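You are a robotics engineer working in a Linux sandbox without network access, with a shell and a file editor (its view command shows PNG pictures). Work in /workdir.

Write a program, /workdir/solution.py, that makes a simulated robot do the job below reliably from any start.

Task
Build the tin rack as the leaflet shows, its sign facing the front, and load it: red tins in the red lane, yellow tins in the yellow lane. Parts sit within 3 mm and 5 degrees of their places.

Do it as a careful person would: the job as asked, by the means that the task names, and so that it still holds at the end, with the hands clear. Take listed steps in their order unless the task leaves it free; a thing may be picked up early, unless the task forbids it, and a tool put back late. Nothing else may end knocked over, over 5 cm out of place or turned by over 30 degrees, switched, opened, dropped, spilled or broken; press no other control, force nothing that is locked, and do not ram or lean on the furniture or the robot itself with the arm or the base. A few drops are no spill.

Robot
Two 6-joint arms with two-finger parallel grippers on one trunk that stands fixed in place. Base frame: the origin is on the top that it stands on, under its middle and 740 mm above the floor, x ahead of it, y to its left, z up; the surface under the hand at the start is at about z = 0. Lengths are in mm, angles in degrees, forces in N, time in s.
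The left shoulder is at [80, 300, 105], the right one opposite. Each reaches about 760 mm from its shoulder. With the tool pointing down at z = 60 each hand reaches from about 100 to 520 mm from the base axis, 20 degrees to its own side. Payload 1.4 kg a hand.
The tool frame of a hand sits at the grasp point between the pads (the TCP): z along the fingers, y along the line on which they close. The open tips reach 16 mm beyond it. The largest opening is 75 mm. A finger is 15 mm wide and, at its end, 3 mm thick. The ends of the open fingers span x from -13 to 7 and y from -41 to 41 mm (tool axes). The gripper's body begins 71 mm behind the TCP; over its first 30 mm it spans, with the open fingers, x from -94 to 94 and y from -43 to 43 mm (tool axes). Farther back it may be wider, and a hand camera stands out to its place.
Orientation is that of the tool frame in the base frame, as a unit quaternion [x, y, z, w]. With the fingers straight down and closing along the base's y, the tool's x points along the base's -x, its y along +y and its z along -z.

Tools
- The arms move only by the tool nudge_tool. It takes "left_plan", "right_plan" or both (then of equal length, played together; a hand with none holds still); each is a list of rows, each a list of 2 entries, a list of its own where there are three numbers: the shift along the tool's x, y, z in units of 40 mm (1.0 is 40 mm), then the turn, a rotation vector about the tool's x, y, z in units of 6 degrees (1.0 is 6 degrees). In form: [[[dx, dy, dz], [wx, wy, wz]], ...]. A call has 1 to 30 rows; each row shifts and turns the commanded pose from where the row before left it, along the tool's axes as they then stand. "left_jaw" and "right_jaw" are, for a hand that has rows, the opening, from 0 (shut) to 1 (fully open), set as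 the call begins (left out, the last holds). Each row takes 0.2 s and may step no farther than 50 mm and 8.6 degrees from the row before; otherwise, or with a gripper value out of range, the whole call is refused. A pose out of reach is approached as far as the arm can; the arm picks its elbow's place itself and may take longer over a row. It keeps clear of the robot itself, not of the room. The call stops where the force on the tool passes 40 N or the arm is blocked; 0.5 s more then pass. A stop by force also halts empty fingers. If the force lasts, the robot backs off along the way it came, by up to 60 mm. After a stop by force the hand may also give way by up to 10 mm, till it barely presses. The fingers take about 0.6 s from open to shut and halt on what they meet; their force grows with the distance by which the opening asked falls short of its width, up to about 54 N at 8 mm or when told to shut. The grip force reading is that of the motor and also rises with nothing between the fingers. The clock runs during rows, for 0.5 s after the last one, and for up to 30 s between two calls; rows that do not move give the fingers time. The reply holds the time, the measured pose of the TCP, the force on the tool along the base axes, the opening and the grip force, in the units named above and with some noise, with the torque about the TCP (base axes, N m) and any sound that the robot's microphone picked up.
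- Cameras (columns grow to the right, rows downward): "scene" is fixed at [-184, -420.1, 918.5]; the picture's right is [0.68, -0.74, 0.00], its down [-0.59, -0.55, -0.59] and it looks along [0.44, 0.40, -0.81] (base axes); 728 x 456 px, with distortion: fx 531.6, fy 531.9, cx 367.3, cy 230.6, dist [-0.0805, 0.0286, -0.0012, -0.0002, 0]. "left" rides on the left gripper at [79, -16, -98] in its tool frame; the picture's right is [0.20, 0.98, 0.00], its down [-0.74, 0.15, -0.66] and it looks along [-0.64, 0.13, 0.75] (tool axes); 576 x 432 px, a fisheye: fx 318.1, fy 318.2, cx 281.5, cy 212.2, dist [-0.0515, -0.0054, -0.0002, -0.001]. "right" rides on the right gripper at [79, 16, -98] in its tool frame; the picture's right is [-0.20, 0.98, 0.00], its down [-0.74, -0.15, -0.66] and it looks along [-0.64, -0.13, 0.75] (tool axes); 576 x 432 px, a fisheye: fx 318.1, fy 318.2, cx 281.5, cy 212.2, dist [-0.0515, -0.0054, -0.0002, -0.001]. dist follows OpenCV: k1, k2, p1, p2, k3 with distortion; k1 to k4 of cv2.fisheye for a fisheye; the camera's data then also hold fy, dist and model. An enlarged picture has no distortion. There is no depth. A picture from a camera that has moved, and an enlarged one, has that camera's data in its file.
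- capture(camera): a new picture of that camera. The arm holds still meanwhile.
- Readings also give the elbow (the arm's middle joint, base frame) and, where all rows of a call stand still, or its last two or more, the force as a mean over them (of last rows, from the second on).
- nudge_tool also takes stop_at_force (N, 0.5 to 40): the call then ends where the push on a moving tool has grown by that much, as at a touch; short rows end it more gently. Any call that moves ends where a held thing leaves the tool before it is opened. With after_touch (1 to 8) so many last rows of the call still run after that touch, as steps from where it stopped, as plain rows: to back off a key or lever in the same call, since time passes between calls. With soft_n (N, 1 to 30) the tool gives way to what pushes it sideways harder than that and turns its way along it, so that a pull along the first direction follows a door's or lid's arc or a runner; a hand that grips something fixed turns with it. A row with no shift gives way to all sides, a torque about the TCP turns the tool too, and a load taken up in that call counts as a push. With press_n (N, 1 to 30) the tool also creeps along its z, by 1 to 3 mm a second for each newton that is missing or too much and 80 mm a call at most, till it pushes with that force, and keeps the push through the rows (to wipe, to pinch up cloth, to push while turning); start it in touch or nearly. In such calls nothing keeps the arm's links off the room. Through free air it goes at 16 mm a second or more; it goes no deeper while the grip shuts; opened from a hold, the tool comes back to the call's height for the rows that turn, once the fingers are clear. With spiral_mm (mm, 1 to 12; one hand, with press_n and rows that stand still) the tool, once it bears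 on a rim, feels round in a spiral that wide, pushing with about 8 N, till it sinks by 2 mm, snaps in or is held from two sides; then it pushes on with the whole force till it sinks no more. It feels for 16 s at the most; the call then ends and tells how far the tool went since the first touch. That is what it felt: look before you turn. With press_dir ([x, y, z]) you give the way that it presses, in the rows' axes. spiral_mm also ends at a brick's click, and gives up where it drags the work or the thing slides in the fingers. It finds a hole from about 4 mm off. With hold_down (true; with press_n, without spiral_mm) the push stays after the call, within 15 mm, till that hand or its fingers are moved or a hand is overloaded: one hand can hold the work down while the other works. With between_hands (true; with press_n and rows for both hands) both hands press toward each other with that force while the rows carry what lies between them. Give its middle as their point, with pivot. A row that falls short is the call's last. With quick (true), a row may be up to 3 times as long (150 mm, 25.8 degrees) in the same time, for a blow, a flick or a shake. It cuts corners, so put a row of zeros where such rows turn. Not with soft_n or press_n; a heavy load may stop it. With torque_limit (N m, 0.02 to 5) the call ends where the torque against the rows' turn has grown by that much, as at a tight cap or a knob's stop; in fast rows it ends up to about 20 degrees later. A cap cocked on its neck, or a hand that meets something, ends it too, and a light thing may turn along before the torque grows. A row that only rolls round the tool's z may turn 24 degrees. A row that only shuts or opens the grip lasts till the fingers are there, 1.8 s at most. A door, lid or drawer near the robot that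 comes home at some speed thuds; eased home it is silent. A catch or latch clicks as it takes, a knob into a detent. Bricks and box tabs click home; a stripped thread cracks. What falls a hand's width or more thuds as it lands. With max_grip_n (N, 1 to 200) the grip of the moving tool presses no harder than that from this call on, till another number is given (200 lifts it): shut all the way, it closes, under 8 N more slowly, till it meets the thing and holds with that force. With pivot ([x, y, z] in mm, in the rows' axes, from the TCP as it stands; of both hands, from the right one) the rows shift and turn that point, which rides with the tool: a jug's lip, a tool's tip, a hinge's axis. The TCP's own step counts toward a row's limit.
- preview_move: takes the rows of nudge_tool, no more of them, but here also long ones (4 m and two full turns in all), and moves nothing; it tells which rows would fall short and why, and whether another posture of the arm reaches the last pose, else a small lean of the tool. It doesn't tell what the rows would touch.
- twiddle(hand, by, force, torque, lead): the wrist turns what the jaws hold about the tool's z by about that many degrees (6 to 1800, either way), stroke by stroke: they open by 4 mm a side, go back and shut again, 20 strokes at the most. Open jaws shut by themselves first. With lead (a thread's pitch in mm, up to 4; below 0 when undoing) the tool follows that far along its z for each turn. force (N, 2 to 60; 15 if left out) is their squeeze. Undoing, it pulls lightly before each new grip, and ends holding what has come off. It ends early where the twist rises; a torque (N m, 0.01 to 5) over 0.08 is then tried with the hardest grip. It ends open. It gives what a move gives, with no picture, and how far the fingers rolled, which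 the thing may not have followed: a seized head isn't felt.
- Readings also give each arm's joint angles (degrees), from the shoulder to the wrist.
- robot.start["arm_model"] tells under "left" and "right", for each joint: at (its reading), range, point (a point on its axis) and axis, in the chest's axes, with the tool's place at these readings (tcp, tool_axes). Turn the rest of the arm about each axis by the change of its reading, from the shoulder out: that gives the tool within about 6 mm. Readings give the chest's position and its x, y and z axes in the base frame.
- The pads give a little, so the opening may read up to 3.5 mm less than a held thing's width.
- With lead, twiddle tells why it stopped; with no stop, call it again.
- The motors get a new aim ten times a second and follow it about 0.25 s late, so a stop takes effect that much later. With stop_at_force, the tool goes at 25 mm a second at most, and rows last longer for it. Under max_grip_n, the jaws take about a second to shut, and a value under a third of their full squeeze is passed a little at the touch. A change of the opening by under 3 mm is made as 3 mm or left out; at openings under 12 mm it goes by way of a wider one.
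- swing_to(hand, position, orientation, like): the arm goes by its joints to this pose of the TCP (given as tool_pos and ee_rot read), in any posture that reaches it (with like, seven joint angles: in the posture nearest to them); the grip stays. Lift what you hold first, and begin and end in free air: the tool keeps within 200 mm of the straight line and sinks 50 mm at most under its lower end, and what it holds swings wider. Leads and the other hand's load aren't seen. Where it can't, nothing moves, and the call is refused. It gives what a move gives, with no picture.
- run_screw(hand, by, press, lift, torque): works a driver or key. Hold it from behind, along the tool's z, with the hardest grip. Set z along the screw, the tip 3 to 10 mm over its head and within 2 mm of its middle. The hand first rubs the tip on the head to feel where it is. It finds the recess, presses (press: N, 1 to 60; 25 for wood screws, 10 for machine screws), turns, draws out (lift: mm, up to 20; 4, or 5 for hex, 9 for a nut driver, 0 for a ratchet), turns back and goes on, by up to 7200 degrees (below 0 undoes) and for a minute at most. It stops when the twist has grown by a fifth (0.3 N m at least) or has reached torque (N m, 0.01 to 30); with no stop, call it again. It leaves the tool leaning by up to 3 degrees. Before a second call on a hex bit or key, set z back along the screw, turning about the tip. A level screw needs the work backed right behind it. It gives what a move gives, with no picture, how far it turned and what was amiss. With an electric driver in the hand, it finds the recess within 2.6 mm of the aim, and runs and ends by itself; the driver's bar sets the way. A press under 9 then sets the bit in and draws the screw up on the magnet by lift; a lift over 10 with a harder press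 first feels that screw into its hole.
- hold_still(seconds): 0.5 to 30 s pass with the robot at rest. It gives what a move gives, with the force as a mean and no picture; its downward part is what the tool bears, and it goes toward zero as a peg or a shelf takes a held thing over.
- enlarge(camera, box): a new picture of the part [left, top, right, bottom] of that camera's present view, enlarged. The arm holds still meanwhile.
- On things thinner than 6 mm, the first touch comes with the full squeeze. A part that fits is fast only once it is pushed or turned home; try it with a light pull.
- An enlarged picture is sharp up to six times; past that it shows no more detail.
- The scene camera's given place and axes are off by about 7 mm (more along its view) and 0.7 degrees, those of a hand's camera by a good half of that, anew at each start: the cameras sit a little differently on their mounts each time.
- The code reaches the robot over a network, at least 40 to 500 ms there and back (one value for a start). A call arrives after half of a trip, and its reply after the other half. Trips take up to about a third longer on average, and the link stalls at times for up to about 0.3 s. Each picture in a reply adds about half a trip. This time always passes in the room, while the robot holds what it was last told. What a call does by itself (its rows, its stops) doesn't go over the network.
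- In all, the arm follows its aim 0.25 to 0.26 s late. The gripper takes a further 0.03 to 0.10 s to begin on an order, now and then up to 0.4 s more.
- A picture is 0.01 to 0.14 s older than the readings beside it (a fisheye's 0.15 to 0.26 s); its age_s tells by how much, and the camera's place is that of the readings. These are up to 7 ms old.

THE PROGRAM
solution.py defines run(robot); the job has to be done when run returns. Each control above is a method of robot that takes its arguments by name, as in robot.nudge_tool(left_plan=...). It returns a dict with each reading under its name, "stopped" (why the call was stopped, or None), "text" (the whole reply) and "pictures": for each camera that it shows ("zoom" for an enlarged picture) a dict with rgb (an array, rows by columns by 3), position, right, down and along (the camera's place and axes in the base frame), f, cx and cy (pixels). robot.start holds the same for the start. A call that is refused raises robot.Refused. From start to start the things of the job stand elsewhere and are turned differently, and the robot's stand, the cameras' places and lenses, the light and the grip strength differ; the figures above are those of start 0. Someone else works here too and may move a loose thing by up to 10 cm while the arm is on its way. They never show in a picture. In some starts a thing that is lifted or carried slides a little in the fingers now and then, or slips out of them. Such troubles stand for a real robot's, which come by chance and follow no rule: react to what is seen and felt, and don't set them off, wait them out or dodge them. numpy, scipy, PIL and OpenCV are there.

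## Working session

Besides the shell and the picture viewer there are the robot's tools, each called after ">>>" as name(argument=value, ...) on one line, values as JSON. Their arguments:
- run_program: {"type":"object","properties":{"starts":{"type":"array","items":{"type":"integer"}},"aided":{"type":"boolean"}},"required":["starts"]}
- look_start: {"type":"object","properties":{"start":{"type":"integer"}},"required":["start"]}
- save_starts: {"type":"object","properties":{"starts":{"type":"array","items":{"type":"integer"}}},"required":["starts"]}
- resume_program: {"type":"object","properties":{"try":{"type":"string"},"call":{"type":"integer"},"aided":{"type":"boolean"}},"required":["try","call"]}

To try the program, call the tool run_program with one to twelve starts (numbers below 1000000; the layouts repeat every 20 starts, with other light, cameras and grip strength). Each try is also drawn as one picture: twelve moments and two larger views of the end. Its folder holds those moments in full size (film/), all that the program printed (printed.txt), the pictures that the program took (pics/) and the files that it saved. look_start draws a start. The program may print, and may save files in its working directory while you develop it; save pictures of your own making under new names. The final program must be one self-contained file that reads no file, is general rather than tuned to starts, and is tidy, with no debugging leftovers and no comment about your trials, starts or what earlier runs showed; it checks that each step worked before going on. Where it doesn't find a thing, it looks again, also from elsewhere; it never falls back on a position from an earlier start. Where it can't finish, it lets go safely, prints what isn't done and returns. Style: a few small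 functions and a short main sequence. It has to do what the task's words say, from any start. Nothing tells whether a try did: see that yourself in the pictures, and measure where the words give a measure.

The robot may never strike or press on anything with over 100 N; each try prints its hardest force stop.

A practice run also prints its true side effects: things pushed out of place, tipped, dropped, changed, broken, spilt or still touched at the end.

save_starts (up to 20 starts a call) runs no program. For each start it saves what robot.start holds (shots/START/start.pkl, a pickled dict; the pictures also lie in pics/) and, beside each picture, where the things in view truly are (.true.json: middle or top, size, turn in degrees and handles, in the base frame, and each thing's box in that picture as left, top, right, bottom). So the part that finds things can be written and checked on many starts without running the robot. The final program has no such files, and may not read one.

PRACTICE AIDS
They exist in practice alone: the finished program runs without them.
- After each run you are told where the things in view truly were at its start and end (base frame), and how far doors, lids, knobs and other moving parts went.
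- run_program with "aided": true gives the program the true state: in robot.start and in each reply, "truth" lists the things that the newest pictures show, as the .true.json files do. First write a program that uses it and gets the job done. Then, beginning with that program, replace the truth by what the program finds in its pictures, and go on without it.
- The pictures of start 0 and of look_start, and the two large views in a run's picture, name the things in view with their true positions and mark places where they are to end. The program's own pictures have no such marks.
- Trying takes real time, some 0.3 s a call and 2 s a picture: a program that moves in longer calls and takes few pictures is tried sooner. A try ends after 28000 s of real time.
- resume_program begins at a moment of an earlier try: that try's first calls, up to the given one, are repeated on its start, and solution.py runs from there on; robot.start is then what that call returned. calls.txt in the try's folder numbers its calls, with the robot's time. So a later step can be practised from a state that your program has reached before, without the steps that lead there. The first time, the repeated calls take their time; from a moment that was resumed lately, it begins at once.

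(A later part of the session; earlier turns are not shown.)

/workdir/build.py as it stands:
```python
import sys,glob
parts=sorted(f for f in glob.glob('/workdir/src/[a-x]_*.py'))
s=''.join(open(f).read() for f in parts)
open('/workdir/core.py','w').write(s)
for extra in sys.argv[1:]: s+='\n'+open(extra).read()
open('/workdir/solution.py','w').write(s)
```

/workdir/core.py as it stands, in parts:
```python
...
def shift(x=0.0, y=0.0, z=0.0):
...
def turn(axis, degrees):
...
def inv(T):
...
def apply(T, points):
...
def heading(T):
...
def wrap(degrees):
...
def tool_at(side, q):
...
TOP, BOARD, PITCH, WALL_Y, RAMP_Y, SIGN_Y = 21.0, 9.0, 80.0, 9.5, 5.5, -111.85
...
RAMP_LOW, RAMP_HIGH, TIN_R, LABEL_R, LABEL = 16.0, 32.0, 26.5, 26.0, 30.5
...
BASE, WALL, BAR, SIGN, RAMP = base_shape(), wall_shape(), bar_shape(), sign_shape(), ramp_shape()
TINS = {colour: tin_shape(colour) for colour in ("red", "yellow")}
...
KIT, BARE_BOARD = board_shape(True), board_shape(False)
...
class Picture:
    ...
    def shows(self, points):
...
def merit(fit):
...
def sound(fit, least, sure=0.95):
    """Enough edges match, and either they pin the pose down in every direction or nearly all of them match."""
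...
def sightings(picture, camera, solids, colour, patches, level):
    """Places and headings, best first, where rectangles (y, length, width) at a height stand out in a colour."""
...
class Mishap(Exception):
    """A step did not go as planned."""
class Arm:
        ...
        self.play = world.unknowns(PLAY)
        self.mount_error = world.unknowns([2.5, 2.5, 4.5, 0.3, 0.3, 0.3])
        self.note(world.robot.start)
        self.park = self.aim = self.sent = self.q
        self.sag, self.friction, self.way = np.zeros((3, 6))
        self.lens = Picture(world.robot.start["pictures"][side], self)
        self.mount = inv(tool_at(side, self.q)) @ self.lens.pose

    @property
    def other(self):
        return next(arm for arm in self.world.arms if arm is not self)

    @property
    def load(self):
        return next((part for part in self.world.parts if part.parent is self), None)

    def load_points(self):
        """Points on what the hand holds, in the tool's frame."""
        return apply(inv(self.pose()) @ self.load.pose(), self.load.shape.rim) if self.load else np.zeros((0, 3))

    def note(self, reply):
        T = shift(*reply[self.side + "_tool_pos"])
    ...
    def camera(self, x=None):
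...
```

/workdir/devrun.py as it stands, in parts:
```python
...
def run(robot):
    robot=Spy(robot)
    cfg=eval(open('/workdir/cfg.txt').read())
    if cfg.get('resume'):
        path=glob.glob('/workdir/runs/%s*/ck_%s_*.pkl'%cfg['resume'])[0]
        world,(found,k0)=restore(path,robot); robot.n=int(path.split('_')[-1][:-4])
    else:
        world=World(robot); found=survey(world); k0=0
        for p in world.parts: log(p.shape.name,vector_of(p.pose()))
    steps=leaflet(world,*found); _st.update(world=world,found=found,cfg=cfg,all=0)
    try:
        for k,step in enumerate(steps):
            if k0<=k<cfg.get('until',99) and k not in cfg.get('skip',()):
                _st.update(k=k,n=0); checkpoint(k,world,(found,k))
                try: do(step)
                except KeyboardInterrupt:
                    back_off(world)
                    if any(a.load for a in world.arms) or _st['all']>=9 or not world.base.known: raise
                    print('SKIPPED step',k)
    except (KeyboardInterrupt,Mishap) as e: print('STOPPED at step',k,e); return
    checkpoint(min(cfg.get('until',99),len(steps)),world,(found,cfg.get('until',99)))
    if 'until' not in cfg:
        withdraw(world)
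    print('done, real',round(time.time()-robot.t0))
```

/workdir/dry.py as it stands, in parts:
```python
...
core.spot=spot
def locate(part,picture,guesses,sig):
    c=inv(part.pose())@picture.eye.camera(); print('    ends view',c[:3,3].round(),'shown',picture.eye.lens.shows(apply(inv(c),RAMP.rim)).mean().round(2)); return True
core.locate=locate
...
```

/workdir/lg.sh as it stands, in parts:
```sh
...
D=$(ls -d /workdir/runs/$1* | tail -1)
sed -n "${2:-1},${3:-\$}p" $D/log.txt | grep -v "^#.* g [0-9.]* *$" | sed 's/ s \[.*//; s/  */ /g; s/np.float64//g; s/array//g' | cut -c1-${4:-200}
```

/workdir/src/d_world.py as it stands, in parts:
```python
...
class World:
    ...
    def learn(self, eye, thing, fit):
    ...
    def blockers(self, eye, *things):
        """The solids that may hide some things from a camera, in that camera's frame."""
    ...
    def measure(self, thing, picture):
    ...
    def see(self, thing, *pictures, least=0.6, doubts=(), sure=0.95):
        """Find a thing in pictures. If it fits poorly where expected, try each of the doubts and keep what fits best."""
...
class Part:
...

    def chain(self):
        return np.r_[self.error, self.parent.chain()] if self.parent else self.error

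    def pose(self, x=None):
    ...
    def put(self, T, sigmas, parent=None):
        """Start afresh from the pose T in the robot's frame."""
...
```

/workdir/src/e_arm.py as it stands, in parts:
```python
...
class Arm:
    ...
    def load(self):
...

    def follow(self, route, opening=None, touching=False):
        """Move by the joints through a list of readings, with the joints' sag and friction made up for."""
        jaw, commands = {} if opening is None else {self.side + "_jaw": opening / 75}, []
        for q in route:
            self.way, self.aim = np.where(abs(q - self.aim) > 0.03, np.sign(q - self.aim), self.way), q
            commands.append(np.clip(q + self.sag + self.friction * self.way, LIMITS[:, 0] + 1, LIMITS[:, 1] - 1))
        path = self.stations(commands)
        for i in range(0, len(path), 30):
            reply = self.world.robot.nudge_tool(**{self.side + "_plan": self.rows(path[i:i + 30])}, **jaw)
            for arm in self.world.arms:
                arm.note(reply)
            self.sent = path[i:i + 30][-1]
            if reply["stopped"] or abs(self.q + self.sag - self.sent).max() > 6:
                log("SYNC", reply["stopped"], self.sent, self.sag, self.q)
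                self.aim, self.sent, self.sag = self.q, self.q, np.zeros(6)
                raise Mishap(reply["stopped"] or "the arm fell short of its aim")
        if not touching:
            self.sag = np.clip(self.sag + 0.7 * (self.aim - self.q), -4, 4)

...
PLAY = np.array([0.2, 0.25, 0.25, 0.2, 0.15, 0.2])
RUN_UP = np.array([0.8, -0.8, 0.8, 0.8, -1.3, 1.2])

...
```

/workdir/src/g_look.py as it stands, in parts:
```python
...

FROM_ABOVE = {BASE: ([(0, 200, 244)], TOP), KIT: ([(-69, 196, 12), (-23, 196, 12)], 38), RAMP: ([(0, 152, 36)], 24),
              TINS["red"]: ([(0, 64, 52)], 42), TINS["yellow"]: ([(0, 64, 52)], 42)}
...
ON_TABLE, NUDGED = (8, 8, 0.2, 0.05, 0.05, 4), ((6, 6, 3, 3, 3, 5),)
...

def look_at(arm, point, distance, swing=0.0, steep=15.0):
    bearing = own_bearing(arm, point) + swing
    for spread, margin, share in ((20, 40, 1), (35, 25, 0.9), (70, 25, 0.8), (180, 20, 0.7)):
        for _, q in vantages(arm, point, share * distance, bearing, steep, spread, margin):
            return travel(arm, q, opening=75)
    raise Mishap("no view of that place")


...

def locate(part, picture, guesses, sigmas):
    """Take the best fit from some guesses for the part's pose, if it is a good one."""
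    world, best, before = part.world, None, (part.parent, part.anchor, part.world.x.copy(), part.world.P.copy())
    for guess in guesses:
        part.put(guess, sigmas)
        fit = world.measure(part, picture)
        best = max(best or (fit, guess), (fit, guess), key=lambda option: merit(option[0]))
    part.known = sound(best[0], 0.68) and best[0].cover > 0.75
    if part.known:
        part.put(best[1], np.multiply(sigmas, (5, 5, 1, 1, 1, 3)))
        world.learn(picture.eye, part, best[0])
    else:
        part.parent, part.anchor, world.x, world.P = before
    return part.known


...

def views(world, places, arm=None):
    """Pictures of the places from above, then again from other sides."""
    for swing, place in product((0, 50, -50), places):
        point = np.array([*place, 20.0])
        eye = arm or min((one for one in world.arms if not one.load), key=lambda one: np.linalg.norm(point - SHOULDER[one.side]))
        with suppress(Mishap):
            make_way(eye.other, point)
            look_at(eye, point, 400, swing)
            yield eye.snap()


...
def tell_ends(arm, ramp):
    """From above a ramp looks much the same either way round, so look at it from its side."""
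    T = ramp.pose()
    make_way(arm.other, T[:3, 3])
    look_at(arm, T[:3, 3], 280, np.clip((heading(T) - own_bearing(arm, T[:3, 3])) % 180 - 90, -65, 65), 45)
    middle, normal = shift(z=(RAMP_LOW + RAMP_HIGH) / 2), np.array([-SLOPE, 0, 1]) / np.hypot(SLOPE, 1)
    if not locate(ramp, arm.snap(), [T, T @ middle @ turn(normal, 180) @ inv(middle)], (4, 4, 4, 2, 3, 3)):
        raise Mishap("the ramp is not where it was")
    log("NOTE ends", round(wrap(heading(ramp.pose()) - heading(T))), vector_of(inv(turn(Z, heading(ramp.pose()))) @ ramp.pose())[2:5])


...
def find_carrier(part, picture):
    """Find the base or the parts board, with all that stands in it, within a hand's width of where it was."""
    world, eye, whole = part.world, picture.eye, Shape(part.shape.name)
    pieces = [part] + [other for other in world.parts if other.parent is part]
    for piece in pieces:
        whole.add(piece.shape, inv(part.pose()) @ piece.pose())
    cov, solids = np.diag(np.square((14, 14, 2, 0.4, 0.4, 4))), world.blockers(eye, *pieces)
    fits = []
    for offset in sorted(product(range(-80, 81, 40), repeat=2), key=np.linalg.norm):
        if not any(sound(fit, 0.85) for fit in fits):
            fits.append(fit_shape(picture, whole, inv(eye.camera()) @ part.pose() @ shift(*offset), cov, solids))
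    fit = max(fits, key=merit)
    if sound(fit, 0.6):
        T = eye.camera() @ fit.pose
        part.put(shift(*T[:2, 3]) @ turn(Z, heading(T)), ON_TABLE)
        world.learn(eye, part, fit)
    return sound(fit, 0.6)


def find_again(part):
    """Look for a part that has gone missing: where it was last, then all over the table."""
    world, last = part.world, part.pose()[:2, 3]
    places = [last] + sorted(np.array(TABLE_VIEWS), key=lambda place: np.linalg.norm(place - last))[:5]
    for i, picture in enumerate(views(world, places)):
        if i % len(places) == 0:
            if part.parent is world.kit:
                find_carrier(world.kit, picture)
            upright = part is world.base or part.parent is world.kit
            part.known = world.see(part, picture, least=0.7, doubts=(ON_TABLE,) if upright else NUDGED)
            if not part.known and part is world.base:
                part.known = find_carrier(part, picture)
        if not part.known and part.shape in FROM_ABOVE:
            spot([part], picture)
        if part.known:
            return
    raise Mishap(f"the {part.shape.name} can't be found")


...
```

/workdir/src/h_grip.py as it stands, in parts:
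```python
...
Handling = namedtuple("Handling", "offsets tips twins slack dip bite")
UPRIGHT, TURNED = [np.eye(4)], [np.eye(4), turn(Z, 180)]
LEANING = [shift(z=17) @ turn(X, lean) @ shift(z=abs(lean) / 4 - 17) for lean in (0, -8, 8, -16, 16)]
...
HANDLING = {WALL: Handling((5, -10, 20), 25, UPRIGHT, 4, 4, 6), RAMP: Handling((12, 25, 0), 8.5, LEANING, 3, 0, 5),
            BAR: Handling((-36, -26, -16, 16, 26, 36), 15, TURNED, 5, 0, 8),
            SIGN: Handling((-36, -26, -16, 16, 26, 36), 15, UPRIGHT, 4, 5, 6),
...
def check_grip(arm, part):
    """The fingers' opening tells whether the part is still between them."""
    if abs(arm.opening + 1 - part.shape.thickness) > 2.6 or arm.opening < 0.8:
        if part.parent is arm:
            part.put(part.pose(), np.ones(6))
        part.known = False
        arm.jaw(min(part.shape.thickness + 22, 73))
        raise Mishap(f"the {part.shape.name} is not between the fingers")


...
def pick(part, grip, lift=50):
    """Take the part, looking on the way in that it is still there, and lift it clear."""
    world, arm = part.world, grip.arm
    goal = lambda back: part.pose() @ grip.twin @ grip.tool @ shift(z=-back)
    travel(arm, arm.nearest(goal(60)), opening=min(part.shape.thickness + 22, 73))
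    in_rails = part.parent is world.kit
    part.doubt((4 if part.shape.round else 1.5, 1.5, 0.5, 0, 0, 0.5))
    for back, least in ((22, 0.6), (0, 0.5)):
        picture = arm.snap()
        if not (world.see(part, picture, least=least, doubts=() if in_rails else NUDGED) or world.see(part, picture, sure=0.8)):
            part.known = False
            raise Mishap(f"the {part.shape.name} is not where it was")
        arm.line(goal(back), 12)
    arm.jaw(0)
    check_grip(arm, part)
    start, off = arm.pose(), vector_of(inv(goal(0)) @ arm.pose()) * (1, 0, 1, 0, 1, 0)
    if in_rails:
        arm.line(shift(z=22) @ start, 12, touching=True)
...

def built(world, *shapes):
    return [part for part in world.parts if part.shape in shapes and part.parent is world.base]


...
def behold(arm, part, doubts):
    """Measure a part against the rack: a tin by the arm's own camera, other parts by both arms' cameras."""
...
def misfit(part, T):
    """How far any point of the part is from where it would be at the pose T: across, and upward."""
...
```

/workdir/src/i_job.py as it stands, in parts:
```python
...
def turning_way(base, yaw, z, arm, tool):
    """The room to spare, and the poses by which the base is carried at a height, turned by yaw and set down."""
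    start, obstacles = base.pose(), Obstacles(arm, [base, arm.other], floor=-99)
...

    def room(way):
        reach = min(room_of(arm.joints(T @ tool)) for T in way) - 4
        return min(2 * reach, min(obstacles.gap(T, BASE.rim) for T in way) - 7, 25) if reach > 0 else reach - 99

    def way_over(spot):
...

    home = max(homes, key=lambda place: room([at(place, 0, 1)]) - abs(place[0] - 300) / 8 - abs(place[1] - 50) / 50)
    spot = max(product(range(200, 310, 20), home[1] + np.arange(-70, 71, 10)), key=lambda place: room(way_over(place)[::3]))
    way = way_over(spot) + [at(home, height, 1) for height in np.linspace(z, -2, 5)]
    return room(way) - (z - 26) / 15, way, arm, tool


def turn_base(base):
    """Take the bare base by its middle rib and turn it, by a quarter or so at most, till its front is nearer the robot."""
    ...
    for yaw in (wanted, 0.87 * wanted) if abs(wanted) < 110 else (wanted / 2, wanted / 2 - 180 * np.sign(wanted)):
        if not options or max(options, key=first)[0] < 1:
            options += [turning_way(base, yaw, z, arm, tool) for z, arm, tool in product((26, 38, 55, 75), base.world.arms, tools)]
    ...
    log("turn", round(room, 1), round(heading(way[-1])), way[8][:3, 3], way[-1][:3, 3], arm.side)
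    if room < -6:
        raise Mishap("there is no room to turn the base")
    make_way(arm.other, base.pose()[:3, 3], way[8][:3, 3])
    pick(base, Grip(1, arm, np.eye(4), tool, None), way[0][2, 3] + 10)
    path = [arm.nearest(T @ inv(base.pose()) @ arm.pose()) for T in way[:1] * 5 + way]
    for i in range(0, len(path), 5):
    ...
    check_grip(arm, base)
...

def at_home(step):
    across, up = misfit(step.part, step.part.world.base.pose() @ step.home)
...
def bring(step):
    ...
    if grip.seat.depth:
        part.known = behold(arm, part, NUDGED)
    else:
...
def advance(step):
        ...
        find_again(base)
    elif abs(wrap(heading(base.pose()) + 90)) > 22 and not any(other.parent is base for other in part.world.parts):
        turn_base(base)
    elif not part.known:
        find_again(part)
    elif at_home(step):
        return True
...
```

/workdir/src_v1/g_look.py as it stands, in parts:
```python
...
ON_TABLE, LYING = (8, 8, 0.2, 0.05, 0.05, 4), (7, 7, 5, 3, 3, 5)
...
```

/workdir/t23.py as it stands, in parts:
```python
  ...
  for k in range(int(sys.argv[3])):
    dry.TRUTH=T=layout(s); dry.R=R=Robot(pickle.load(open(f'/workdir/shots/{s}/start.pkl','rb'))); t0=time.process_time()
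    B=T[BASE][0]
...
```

```bash
cd /workdir; python3 - <<'P'
def sub(f,a,b,n=1):
    p='/workdir/'+f; s=open(p).read()
    assert s.count(a)==n,(f,a,s.count(a))
    open(p,'w').write(s.replace(a,b))
s=open('src/g_look.py').read()
i=s.index('FROM_ABOVE = '); j=s.index('def look_at')
s=s[:i]+'''ON_TABLE, NUDGED, LYING = (8, 8, 0.2, 0.05, 0.05, 4), (6, 6, 3, 3, 3, 5), (7, 7, 1, 0.01, 0.5, 5)
TWO_WAYS = [np.eye(4), turn(Z, 180)]
Looks = namedtuple("Looks", "patches level ways rests")
LOOKS = {BASE: Looks([(0, 200, 244)], TOP, TWO_WAYS + [turn(Z, yaw) @ shift(y=-18) for yaw in (90, 270)],
                     [(0, ON_TABLE), (12, (10, 10, 8, 5, 5, 5))]),
         KIT: Looks([(-23, 196, 12), (23, 196, 12)], 38, [way @ shift(y=46) for way in TWO_WAYS], [(0, ON_TABLE)]),
         RAMP: Looks([(0, 152, 36)], 24, TWO_WAYS, [(4, (7, 7, 5, 3, 3, 5)), (TOP, (7, 7, 8, 8, 6, 5))]),
         **{tin: Looks([(0, 64, 52)], 42, [np.eye(4)], [(36, LYING), (TIN_R, LYING), (60, (7, 7, 12, 0.01, 8, 5))]) for tin in TINS.values()}}
TABLE_VIEWS = [(330, -200), (300, -380), (500, -330), (220, -150), (300, 60), (300, 300)]


'''+s[j:]
i=s.index('def locate'); j=s.index('def views')
s=s[:i]+'''def locate(part, picture, guesses):
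    """Take the best fit from some guesses (pose, doubts) for a part, if it is a good one."""
    world, fits, before = part.world, [], (part.parent, part.anchor, part.world.x.copy(), part.world.P.copy())
    for guess in guesses:
        part.put(*guess)
        fits.append(world.measure(part, picture))
    fit, (T, sigmas) = max(zip(fits, guesses), key=lambda option: merit(option[0]))
    part.known = sound(fit, 0.68) and fit.cover > 0.75
    if part.known:
        part.put(T, np.multiply(sigmas, (5, 5, 1, 1, 1, 3)))
        world.learn(picture.eye, part, fit)
    else:
        part.parent, part.anchor, world.x, world.P = before
    return part.known


def spot(parts, picture):
    """Find in one picture as many as show of some like parts that aren't known yet."""
    arm, world, shape = picture.eye, parts[0].world, parts[0].shape
    looks = LOOKS[shape]
    rests = looks.rests if world.troubles else looks.rests[:1]
    for T in sightings(picture, arm.camera(), world.blockers(arm), shape.colour, looks.patches, looks.level):
        missing = [part for part in parts if not part.known]
        taken = [part for part in world.parts if part.known and part.shape is shape]
        on_leaflet = T[0, 3] > 500 and T[1, 3] > world.base.pose()[1, 3] - 215
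        if missing and not on_leaflet and all(np.linalg.norm((part.pose() - T)[:2, 3]) > 30 for part in taken):
            locate(missing[0], picture, [(T @ shift(z=level) @ way, sigmas) for level, sigmas in rests for way in looks.ways])


'''+s[j:]
open('src/g_look.py','w').write(s)
g='src/g_look.py'
sub(g,'[T, T @ middle @ turn(normal, 180) @ inv(middle)], (4, 4, 4, 2, 3, 3)):','[(T @ middle @ turn(normal, yaw) @ inv(middle), (4, 4, 4, 2, 3, 3)) for yaw in (0, 180)]):')
sub(g,'''            upright = part is world.base or part.parent is world.kit
            part.known = world.see(part, picture, least=0.7, doubts=(ON_TABLE,) if upright else NUDGED)
            if not part.known and part is world.base:
''','''            upright = part is world.base or part.parent is world.kit
            part.known = world.see(part, picture, least=0.7, doubts=[ON_TABLE if upright else NUDGED])
            if not part.known and part.contents:
''')
sub(g,'part.shape in FROM_ABOVE','part.shape in LOOKS')
sub(g,'    pieces = [part] + [other for other in world.parts if other.parent is part]\n','    pieces = [part] + part.contents\n')
sub('src/d_world.py','''    def chain(self):
        return np.r_[self.error, self.parent''','''    @property
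    def contents(self):
        return [part for part in self.world.parts if part.parent is self]

    def chain(self):
        return np.r_[self.error, self.parent''')
h='src/h_grip.py'
sub(h,'UPRIGHT, TURNED = [np.eye(4)], [np.eye(4), turn(Z, 180)]','UPRIGHT = [np.eye(4)]')
sub(h,'15, TURNED,','15, TWO_WAYS,')
sub(h,'doubts=() if in_rails else NUDGED','doubts=[] if in_rails else [NUDGED]')
sub(h,'''            part.put(part.pose(), np.ones(6))
''','''            part.put(part.pose(), (3, 3, 8, 3, 3, 3))
''')
sub(h,'''def built(world, *shapes):
    return [part for part in world.parts if part.shape in shapes and part.parent is world.base]''','''def built(world, *shapes):
    return [part for part in world.base.contents if part.shape in shapes]''')
i='src/i_job.py'
sub(i,'behold(arm, part, NUDGED)','behold(arm, part, [NUDGED])')
sub(i,'''    elif abs(wrap(heading(base.pose()) + 90)) > 22 and not any(other.parent is base for other in part.world.parts):
        turn_base(base)
    elif not part.known:
        find_again(part)
''','''    elif askew(base) and not base.contents:
        turn_base(base)
    elif not part.known:
        guess_landing(step)
        find_again(part)
''')
sub(i,'''def at_home(step):''','''def askew(base):
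    return abs(wrap(heading(base.pose()) + 90)) > 22 or apply(base.pose(), BASE.rim)[:, 2].max() > TOP + 5.5


def guess_landing(step):
    """A part that was lost just over its seat, or over the place it came from, has most likely dropped in there."""
    part, base = step.part, step.part.world.base
    if part.origin and not part.parent:
        for T, parent in (part.origin[1:], (base.pose() @ step.home, base)):
            if misfit(part, T)[0] < 20:
                part.put(T, (4, 1, 1, 1, 1, 1), parent)


def at_home(step):''')
sub(i,'- 7, 25) if reach > 0 else reach - 99','- 7, enough) if reach > 0 else reach - 99')
sub(i,'def room(way):','def room(way, enough=7):')
sub(i,'room([at(place, 0, 1)]) -','room([at(place, 0, 1)], 25) -')
sub(i,'room(way_over(place)[::3]))','room(way_over(place)[::3], 25))')
sub(i,'room(way) - (z - 26) / 15, way','room(way) - (z - 26) / 12, way')
sub(i,'[0] < 1:','[0] < -1.5:')
sub(i,'if room < -6:','if room < -7:')
sub('dry.py','def locate(part,picture,guesses,sig):','def locate(part,picture,guesses):')
sub('dry.py',"print('    ends view',c[:3,3].round(),'shown',picture.eye.lens.shows(apply(inv(c),RAMP.rim)).mean().round(2)); ","")
P
python3 build.py devrun.py; export OMP_NUM_THREADS=1; (python3 t23.py 11,15 0 3 > /tmp/a.txt 2>&1 & python3 t23.py 7,11 1 3 > /tmp/b.txt 2>&1; wait; cat /tmp/a.txt /tmp/b.txt | tr '\n' ' ' | sed 's/  */ /g; s/ \([0-9]* base\)/\n\1/g')
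```

```text
11 base [366. 44. 91.] turn 4.6 0 [220. 19. 55.] [330. 29. -2.] left turn -0.4 -78 [220. -46. 75.] [315. -6. -2.] left ok cpu 10
11 base [326. 29. 91.] turn 4.6 0 [280. 18.54 55. ] [330. 28.54 -2. ] left turn -0.8 -78 [220. -46.46 75. ] [315. -6.46 -2. ] left ok cpu 10
11 base [371. 6. 91.] turn -2.5 -180 [200. 11.05 38. ] [330. 31.05 -2. ] right turn 2.2 -90 [300. 16.05 55. ] [330. 56.05 -2. ] left ok cpu 9
15 base [295. 28. 5.] turn 2.9 -78 [220. 43. 75.] [285. 13. -2.] left ok cpu 7
15 base [347. 27. 5.] turn -1.6 -78 [200. 52.48 38. ] [285. 12.48 -2. ] left ok cpu 6
15 base [248. 36. 5.] turn 0.3 -90 [200. 40.79 26. ] [300. 40.79 -2. ] right ok cpu 6
7 base [339. 28. 104.] turn 0.6 7 [200. 88. 55.] [285. 28. -2.] left turn 0.3 -90 [200. 38. 26.] [300. 48. -2.] right ok cpu 8
7 base [301. 13. 104.] turn 2.5 -173 [220. 37.67 75. ] [285. 27.67 -2. ] left turn 2.9 -90 [220. 57.67 75. ] [300. 47.67 -2. ] left ok cpu 8
7 base [300. 19. 104.] turn 2.5 -173 [220. 38.7 75. ] [300. 28.7 -2. ] left turn 2.9 -90 [220. 58.7 75. ] [300. 48.7 -2. ] left ok cpu 7
11 base [366. 44. 91.] turn 4.6 0 [220. 19. 55.] [330. 29. -2.] left turn -0.4 -78 [220. -46. 75.] [315. -6. -2.] left ok cpu 10
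11 base [369. -33. 91.] turn 2.1 -180 [220. 12.17 55. ] [330. 12.17 -2. ] right turn 2.0 -90 [220. 27.17 55. ] [330. 57.17 -2. ] left ok cpu 7
11 base [358. -44. 91.] turn -3.0 -180 [200. 41.47 38. ] [330. 31.47 -2. ] right turn 2.1 -90 [220. 26.47 55. ] [330. 56.47 -2. ] left ok cpu 9 
```

```bash
cd /workdir; python3 - <<'P'
s=open('devrun.py').read()
s=s.replace("""robot.n=int(path.split('_')[-1][:-4])
""","""robot.n=int(path.split('_')[-1][:-4])
        if 'm' in str(cfg['resume'][1]):
            real=advance
            def once(step): globals()['advance']=real; raise Mishap('resumed')
            globals()['advance']=once
""")
open('devrun.py','w').write(s)
P
python3 build.py devrun.py; echo "{'resume':('032_start71','0m1'),'until':2}" > cfg.txt
```

```text
(no output)
```

>>> resume_program(try="032_start71", call=82)

```text
start 71: the program ran to its end; ended at 217 s after 40 calls; force stops 0; side effects: rack base is still touched; picture: runs/034_start71/film.png
truly, at the start (base frame, mm): tin rack base middle [366.0, 44.0, 11.0], turned 91.0 degrees; lane wall middle [299.0, 431.0, 51.0], turned -91.0 degrees; lane wall middle [299.0, 385.0, 51.0], turned -91.0 degrees; lane wall middle [298.0, 339.0, 51.0], turned -91.0 degrees; cross bar middle [298.0, 293.0, 27.0], turned -1.0 degrees; cross bar middle [297.0, 247.0, 27.0], turned -1.0 degrees; lane ramp middle [157.0, -111.0, 16.0], turned -13.0 degrees; lane ramp middle [324.0, -382.0, 25.0], turned -83.0 degrees; tomato paste tin middle [254.0, -194.0, 36.0], turned -92.0 degrees; tomato paste tin middle [342.0, -198.0, 36.0], turned -92.0 degrees; tomato paste tin middle [430.0, -201.0, 36.0], turned -92.0 degrees; chilli paste tin middle [250.0, -294.0, 36.0], turned -92.0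 degrees; chilli paste tin middle [338.0, -298.0, 36.0], turned -92.0 degrees; chilli paste tin middle [426.0, -301.0, 36.0], turned -92.0 degrees; rack sign middle [296.0, 201.0, 27.0], turned -1.0 degrees; tin board middle [337.0, -311.0, 9.0], turned -92.0 degrees
truly, at the end (base frame, mm): tin rack base middle [308.0, -11.0, 61.0], turned -78.0 degrees; lane wall middle [299.0, 431.0, 51.0], turned -91.0 degrees; lane wall middle [299.0, 385.0, 51.0], turned -91.0 degrees; lane wall middle [298.0, 339.0, 51.0], turned -91.0 degrees; cross bar middle [298.0, 293.0, 27.0], turned -1.0 degrees; cross bar middle [297.0, 247.0, 27.0], turned -1.0 degrees; lane ramp middle [155.0, -112.0, 16.0], turned -13.0 degrees; lane ramp middle [324.0, -382.0, 25.0], turned -83.0 degrees; tomato paste tin middle [254.0, -194.0, 36.0], turned -92.0 degrees; tomato paste tin middle [342.0, -198.0, 36.0], turned -92.0 degrees; tomato paste tin middle [430.0, -201.0, 36.0], turned -92.0 degrees; chilli paste tin middle [250.0, -294.0, 36.0], turned -92.0 degrees; chilli paste tin middle [338.0, -298.0, 36.0], turned -92.0 degrees; chilli paste tin middle [426.0, -301.0, 36.0], turned -92.0 degrees; rack sign middle [296.0, 201.0, 27.0], turned -1.0 degrees; tin board middle [337.0, -311.0, 9.0], turned -92.0 degrees
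  step 0 call 82 resumed
  step 0 call 99 the arm fell short of its aim
  step 0 call 107 the arm fell short of its aim
  step 0 call 122 the arm fell short of its aim
STOPPED at step 0
```

```bash
cd /workdir; cat runs/034_start71/log.txt | sed 's/ s \[.*//; s/  */ /g' | cut -c1-150 | head -50; python3 mont.py v/m0.png 2 0.9 1 runs/034_start71/film/0[0369]*.png
```

```text
== checkpoint 0 call 82 real 0 {}
MISHAP resumed
== checkpoint 0m1 call 82 real 0 {}
#83 150s l 3 {'left_jaw': 0.9} p [318.5 -8.9 109.6] f [-0. 0. -4.] q [ 56 23 80 75 90 -113] g 66.7 
#84 152s l 3 p [319.3 -8.6 141.2] f [-2. 1. -0.] q [ 56 23 73 82 91 -113] g 66.7 
#86 158s l 25 p [336.3 298.2 173.5] f [ 3. -1. 2.] q [-1 10 83 86 87 -1] g 66.7 
#88 161s r 9 {'right_jaw': 1.0} p [267. -90.5 246.9] f [ 1. -1. 2.] q [24 -6 90 79 65 66] g 75.0 
 o001 r base 0.33/0.23/742 d [ 2.74 -0.55 6.14 -3.76 3.49 -1.22]
 o001 r base 0.43/0.27/760 d [ 4.5 -18.04 -2.26 3.94 -1.85 -0.5 ]
 o001 r base 0.48/0.17/775 d [ 0.5 1.26 8.25 -1.18 -0.55 -0.76]
 o001 r base 0.54/0.17/778 d [-0.6 -0.41 7.59 0.91 0.54 -0.72]
 o001 r base 0.35/0.20/710 d [-8.12 -3.7 11.2 -0.63 1.96 1.26]
 o001 r base 0.24/0.14/770 d [-2.43 -0.13 0.13 -0.01 -0.03 0.75]
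 o001 r base 0.78/0.36/790 d [-0.69 -7.41 0.22 7.81 0.41 0.92]
 o001 r base 0.98/0.90/777 d [ 0.82 -4.11 1.61 -7.92 -0.23 0.92]
 o001 r base 0.37/0.27/728 d [-22.89 -4.55 4.83 -0.67 -0.58 1.25]
 o001 r base 0.31/0.24/758 d [ 7.67 -5.7 3.2 0.49 -0.05 1.18]
turn 1.0 -90 [200. -20.45 75. ] [330. 49.55 -2. ] left
#91 170s r 9 p [ 336.4 -297.7 173.1] f [-3. 0. -1.] q [ 0 10 83 86 89 -1] g 75.0 
#93 174s l 11 {'left_jaw': 0.9} p [303.9 3.3 109.6] f [-2. 2. -1.] q [42 36 64 85 82 52] g 66.7 
 o002 l base 0.98/0.96/519 d [-0.43 -1.04 1.52 0.26 -0.18 -0.01]
#95 176s l 5 p [303.3 -2. 71.1] f [-1. 0. 0.] q [42 37 70 78 81 53] g 66.7 
 o003 l base 1.00/0.99/481 d [-0.08 -0.31 0.18 0.01 0.09 -0.07]
#97 178s l 3 p [299. -2.1 49.6] f [2. 1. 2.] q [43 37 75 74 81 53] g 66.7 
#98 180s l 3 {'left_jaw': 0.0} p [299.5 -1.3 49.6] f [ 2. -2. 1.] q [43 37 75 73 82 53] g 44.6 
#99 183s l 9 p [312.7 2.5 86.5] f [ 1. -1. -16.] q [43 37 65 82 86 53] g 44.6 
SYNC None [-43.05 31.67 63.3 85.06 -8.41 53.36] [-0.39 0.71 0.07 -0.28 -0.35 0.16] [-42.6 37.15 65.36 81.81 -4.44 53.12]
MISHAP the arm fell short of its aim
== checkpoint 0m2 call 99 real 53 {'nudg': 32, 'prev': 7, 'capt': 7}
#101 184s l 2 p [300.7 1.7 106.4] f [ 1. -2. -16.] q [43 35 65 84 82 53] g 44.6 
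#102 185s l 5 p [300.7 1.7 106.4] f [ 0. 0. -17.] q [43 35 65 84 82 53] g 44.6 left hand out of reach, approached as far as the arm can: row 1 (row 1:
hover 5.34 [ 0.09 -1.57 0.54 -0.22 0.87 0.03]
#103 186s l 5 p [300.2 1. 113.3] f [ -2. 1. -19.] q [42 34 65 84 82 54] g 44.6 left hand out of reach, approached as far as the arm can: row 1 (row 1:
hover 7.79 [ 0.34 -2.43 0.41 -0.01 0.01 0.38]
#104 188s l 5 p [299.5 1.3 121.9] f [ 1. -0. -14.] q [42 33 65 85 81 54] g 44.6 
hover 11.74 [ 0.49 -3.58 0.22 0.39 -0.36 0.87]
#105 190s l 5 p [297.1 -2.7 117.8] f [ -1. 1. -15.] q [43 34 65 85 81 54] g 44.6 
hover 8.87 [-0.17 -2.79 -0.02 0.21 -0.47 0.58]
#106 192s l 5 p [298.5 -3.3 107.3] f [ 1. -2. -14.] q [43 34 67 82 81 53] g 44.6 
lag 17.8 17.8 1.0
#107 193s l 3 {'left_jaw': 0.6} p [289.1 -10.2 167.8] f [-1. 0. -0.] q [42 27 64 84 76 54] g 47.6 
SYNC None [-43.33 37.66 65.77 81.97 -9.66 52.03] [-0.59 4. -1.19 -0.1 -0.66 -1.33] [-42.54 26.85 64.11 84.15 -13.66 53.54]
MISHAP the arm fell short of its aim
== checkpoint 0m3 call 107 real 71 {'nudg': 48, 'prev': 8, 'capt': 7}
#109 197s l 11 p [330.7 297.7 173.2] f [ 2. -1. 2.] q [-1 9 84 86 88 -1] g 47.6 
#111 200s r 9 {'right_jaw': 1.0} p [245. -88.8 249.9] f [ 1. -1. 1.] q [26 -8 92 80 64 65] g 75.0 
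 o004 r base 0.99/0.93/804 d [ 7.63 -3.95 -0.55 -0.17 -0.12 0.81]
turn 0.1 -90 [200. -16.62 75. ] [330. 53.38 -2. ] left
#114 205s r 9 p [ 334.4 -297.2 171.1] f [-2. 1. -2.] q [ 0 9 84 85 89 -1] g 75.0 
#116 208s l 12 {'left_jaw': 0.9} p [299.9 -6.7 109.5] f [-0. 2. -1.] q [43 36 63 85 81 54] g 66.7 
```

View /workdir/v/m0.png

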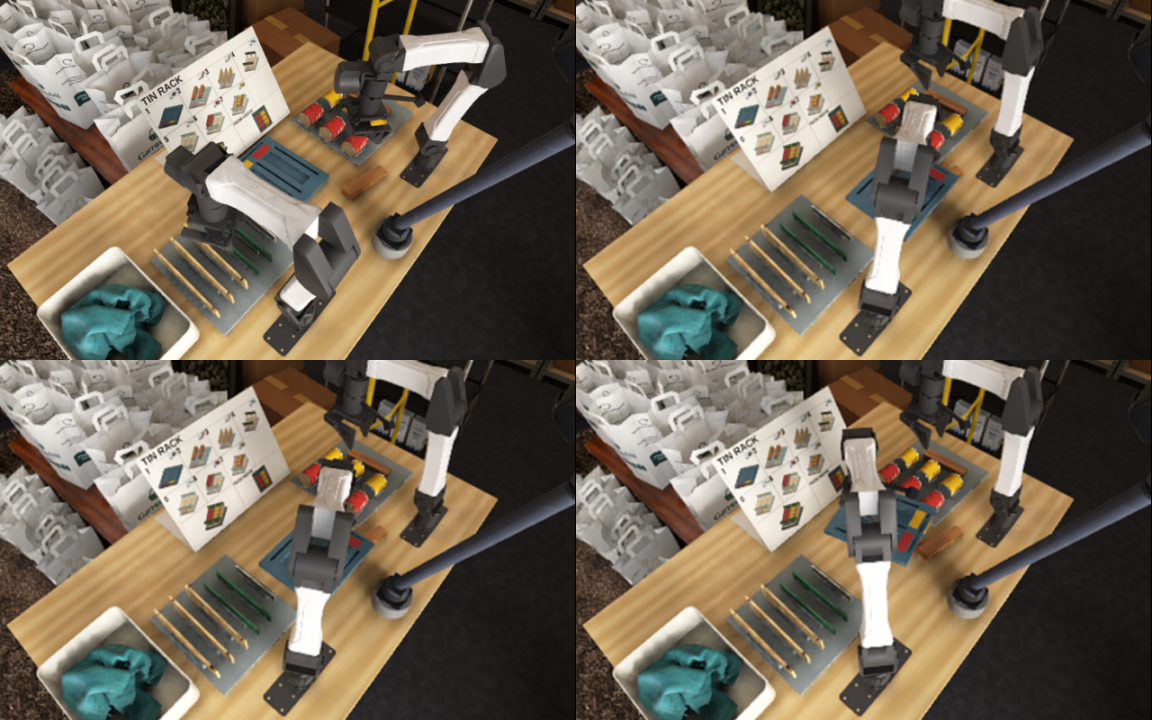

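```bash
cd /workdir; grep -h -B1 "^SYNC" runs/0[1-3]*/log.txt | grep "^#" | sed 's/.* g [0-9.]* *//' | cut -c1-260 | sed 's/[0-9.]\+/N/g' | sort | uniq -c | sort -rn | head; echo; grep -h "^#" runs/02[5-9]*/log.txt runs/03*/log.txt | sed 's/.* g [0-9.]* *//' | grep . | cut -c1-300 | sed 's/[0-9.]\+/N/g; s/left/X/g; s/right/X/g' | sort | uniq -c | sort -rn | head -12; grep -h "^#102" runs/034_start71/log.txt
```

```text
      3 
      2 stopped in row N (right hand): the held thing left the tool; the commanded pose is now the measured one stopped in row N (right hand): the held thing left the tool; the commanded pose is now the measured one
      1 stopped in row N (left hand): the held thing left the tool; the commanded pose is now the measured one stopped in row N (left hand): the held thing left the tool; the commanded pose is now the measured one

      2 stopped in row N (X hand): the held thing X the tool; the commanded pose is now the measured one stopped in row N (X hand): the held thing X the tool; the commanded pose is now the measured one
      2 X hand out of reach, approached as far as the arm can: row N (row N: the arm would meet the other arm; short by N mm and N degrees)
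      2 X hand out of reach, approached as far as the arm can: row N (row N: joint N at its end (N is at the shoulder); short by N mm and N degrees)
#102 185s l 5  p [300.7   1.7 106.4] f [  0.   0. -17.] q [43 35 65 84 82 53] g 44.6  left hand out of reach, approached as far as the arm can: row 1 (row 1: joint 4 at its end (1 is at the shoulder); short by 10.0 mm and 3.0 degrees)
```

```bash
cd /workdir; python3 - <<'P'
def sub(f,a,b,n=1):
    p='/workdir/'+f; s=open(p).read()
    assert s.count(a)==n,(f,a,s.count(a))
    open(p,'w').write(s.replace(a,b))
e='src/e_arm.py'
sub(e,'''    def follow(self''','''    def allowance(self, q):
        """What the command needs beyond the readings q, for the joints' sag and for the weight of the base."""
        if not self.load or self.load.shape is not BASE:
            return self.sag
        return self.sag + GIVE * [(tool_at(self.side, q + step) - tool_at(self.side, q))[2, 3] for step in np.eye(6)]

    def follow(self''')
sub(e,'np.clip(q + self.sag + self.friction','np.clip(q + self.allowance(q) + self.friction')
sub(e,'abs(self.q + self.sag - self.sent)','abs(self.q + self.allowance(self.q) - self.sent)')
sub(e,'RUN_UP = ','GIVE = np.array([0, 0.66, 0.72, 4.2, 4.2, 0])\nRUN_UP = ')
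sub('src/i_job.py','way[0][2, 3] + 10)','way[0][2, 3] - base.pose()[2, 3])')
sub('src/i_job.py','way[:1] * 5 + way]','way[:1] * 4 + way]')
P
python3 build.py devrun.py; sed -n '/^def turn_base/,/^def askew/p' src/i_job.py
```

```text
def turn_base(base):
    """Take the bare base by its middle rib and turn it, by a quarter or so at most, till its front is nearer the robot."""
    wanted, options = wrap(-90 - heading(base.pose())), []
    tools = [shift(z=TOP + 10) @ turn(Z, side) @ DOWN for side in (90, -90)]
    for yaw in (wanted, 0.87 * wanted) if abs(wanted) < 110 else (wanted / 2, wanted / 2 - 180 * np.sign(wanted)):
        if not options or max(options, key=first)[0] < -1.5:
            options += [turning_way(base, yaw, z, arm, tool) for z, arm, tool in product((26, 38, 55, 75), base.world.arms, tools)]
    room, way, arm, tool = max(options, key=first)
    log("turn", round(room, 1), round(heading(way[-1])), way[8][:3, 3], way[-1][:3, 3], arm.side)
    if room < -7:
        raise Mishap("there is no room to turn the base")
    make_way(arm.other, base.pose()[:3, 3], way[8][:3, 3])
    pick(base, Grip(1, arm, np.eye(4), tool, None), way[0][2, 3] - base.pose()[2, 3])
    path = [arm.nearest(T @ inv(base.pose()) @ arm.pose()) for T in way[:1] * 4 + way]
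    for i in range(0, len(path), 5):
        arm.swing(path[i:i + 5], touching=i + 5 >= len(path))
        log("base", vector_of(base.pose()), arm.sag)
    check_grip(arm, base)
    let_go(arm, base)
    base.put(way[-1] @ shift(z=2), ON_TABLE)
    base.known = False


def askew(base):
```

>>> resume_program(try="032_start71", call=82)

```text
start 71: the program ran to its end; ended at 331 s after 113 calls; force stops 0; side effects: none; picture: runs/035_start71/film.png
truly, at the start (base frame, mm): tin rack base middle [366.0, 44.0, 11.0], turned 91.0 degrees; lane wall middle [299.0, 431.0, 51.0], turned -91.0 degrees; lane wall middle [299.0, 385.0, 51.0], turned -91.0 degrees; lane wall middle [298.0, 339.0, 51.0], turned -91.0 degrees; cross bar middle [298.0, 293.0, 27.0], turned -1.0 degrees; cross bar middle [297.0, 247.0, 27.0], turned -1.0 degrees; lane ramp middle [157.0, -111.0, 16.0], turned -13.0 degrees; lane ramp middle [324.0, -382.0, 25.0], turned -83.0 degrees; tomato paste tin middle [254.0, -194.0, 36.0], turned -92.0 degrees; tomato paste tin middle [342.0, -198.0, 36.0], turned -92.0 degrees; tomato paste tin middle [430.0, -201.0, 36.0], turned -92.0 degrees; chilli paste tin middle [250.0, -294.0, 36.0], turned -92.0 degrees; chilli paste tin middle [338.0, -298.0, 36.0], turned -92.0 degrees; chilli paste tin middle [426.0, -301.0, 36.0], turned -92.0 degrees; rack sign middle [296.0, 201.0, 27.0], turned -1.0 degrees; tin board middle [337.0, -311.0, 9.0], turned -92.0 degrees
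truly, at the end (base frame, mm): tin rack base middle [326.0, 51.0, 11.0], turned -91.0 degrees; lane wall middle [299.0, 431.0, 51.0], turned -91.0 degrees; lane wall middle [299.0, 385.0, 51.0], turned -91.0 degrees; lane wall middle [298.0, 339.0, 51.0], turned -91.0 degrees; cross bar middle [298.0, 293.0, 27.0], turned -1.0 degrees; cross bar middle [297.0, 247.0, 27.0], turned -1.0 degrees; lane ramp middle [333.0, 11.0, 31.0], turned -91.0 degrees; lane ramp middle [333.0, 91.0, 31.0], turned -90.0 degrees; tomato paste tin middle [254.0, -194.0, 36.0], turned -93.0 degrees; tomato paste tin middle [342.0, -198.0, 36.0], turned -95.0 degrees; tomato paste tin middle [430.0, -201.0, 36.0], turned -93.0 degrees; chilli paste tin middle [250.0, -294.0, 36.0], turned -93.0 degrees; chilli paste tin middle [338.0, -298.0, 36.0], turned -97.0 degrees; chilli paste tin middle [426.0, -301.0, 36.0], turned -100.0 degrees; rack sign middle [296.0, 201.0, 27.0], turned -1.0 degrees; plywood parts board middle [298.0, 316.0, 15.0], turned -91.0 degrees
  step 0 call 82 resumed
  step 0 call 99 stopped in row 8 (left hand): the held thing left the tool; the commanded pose is now the measured one
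done, real 300
```

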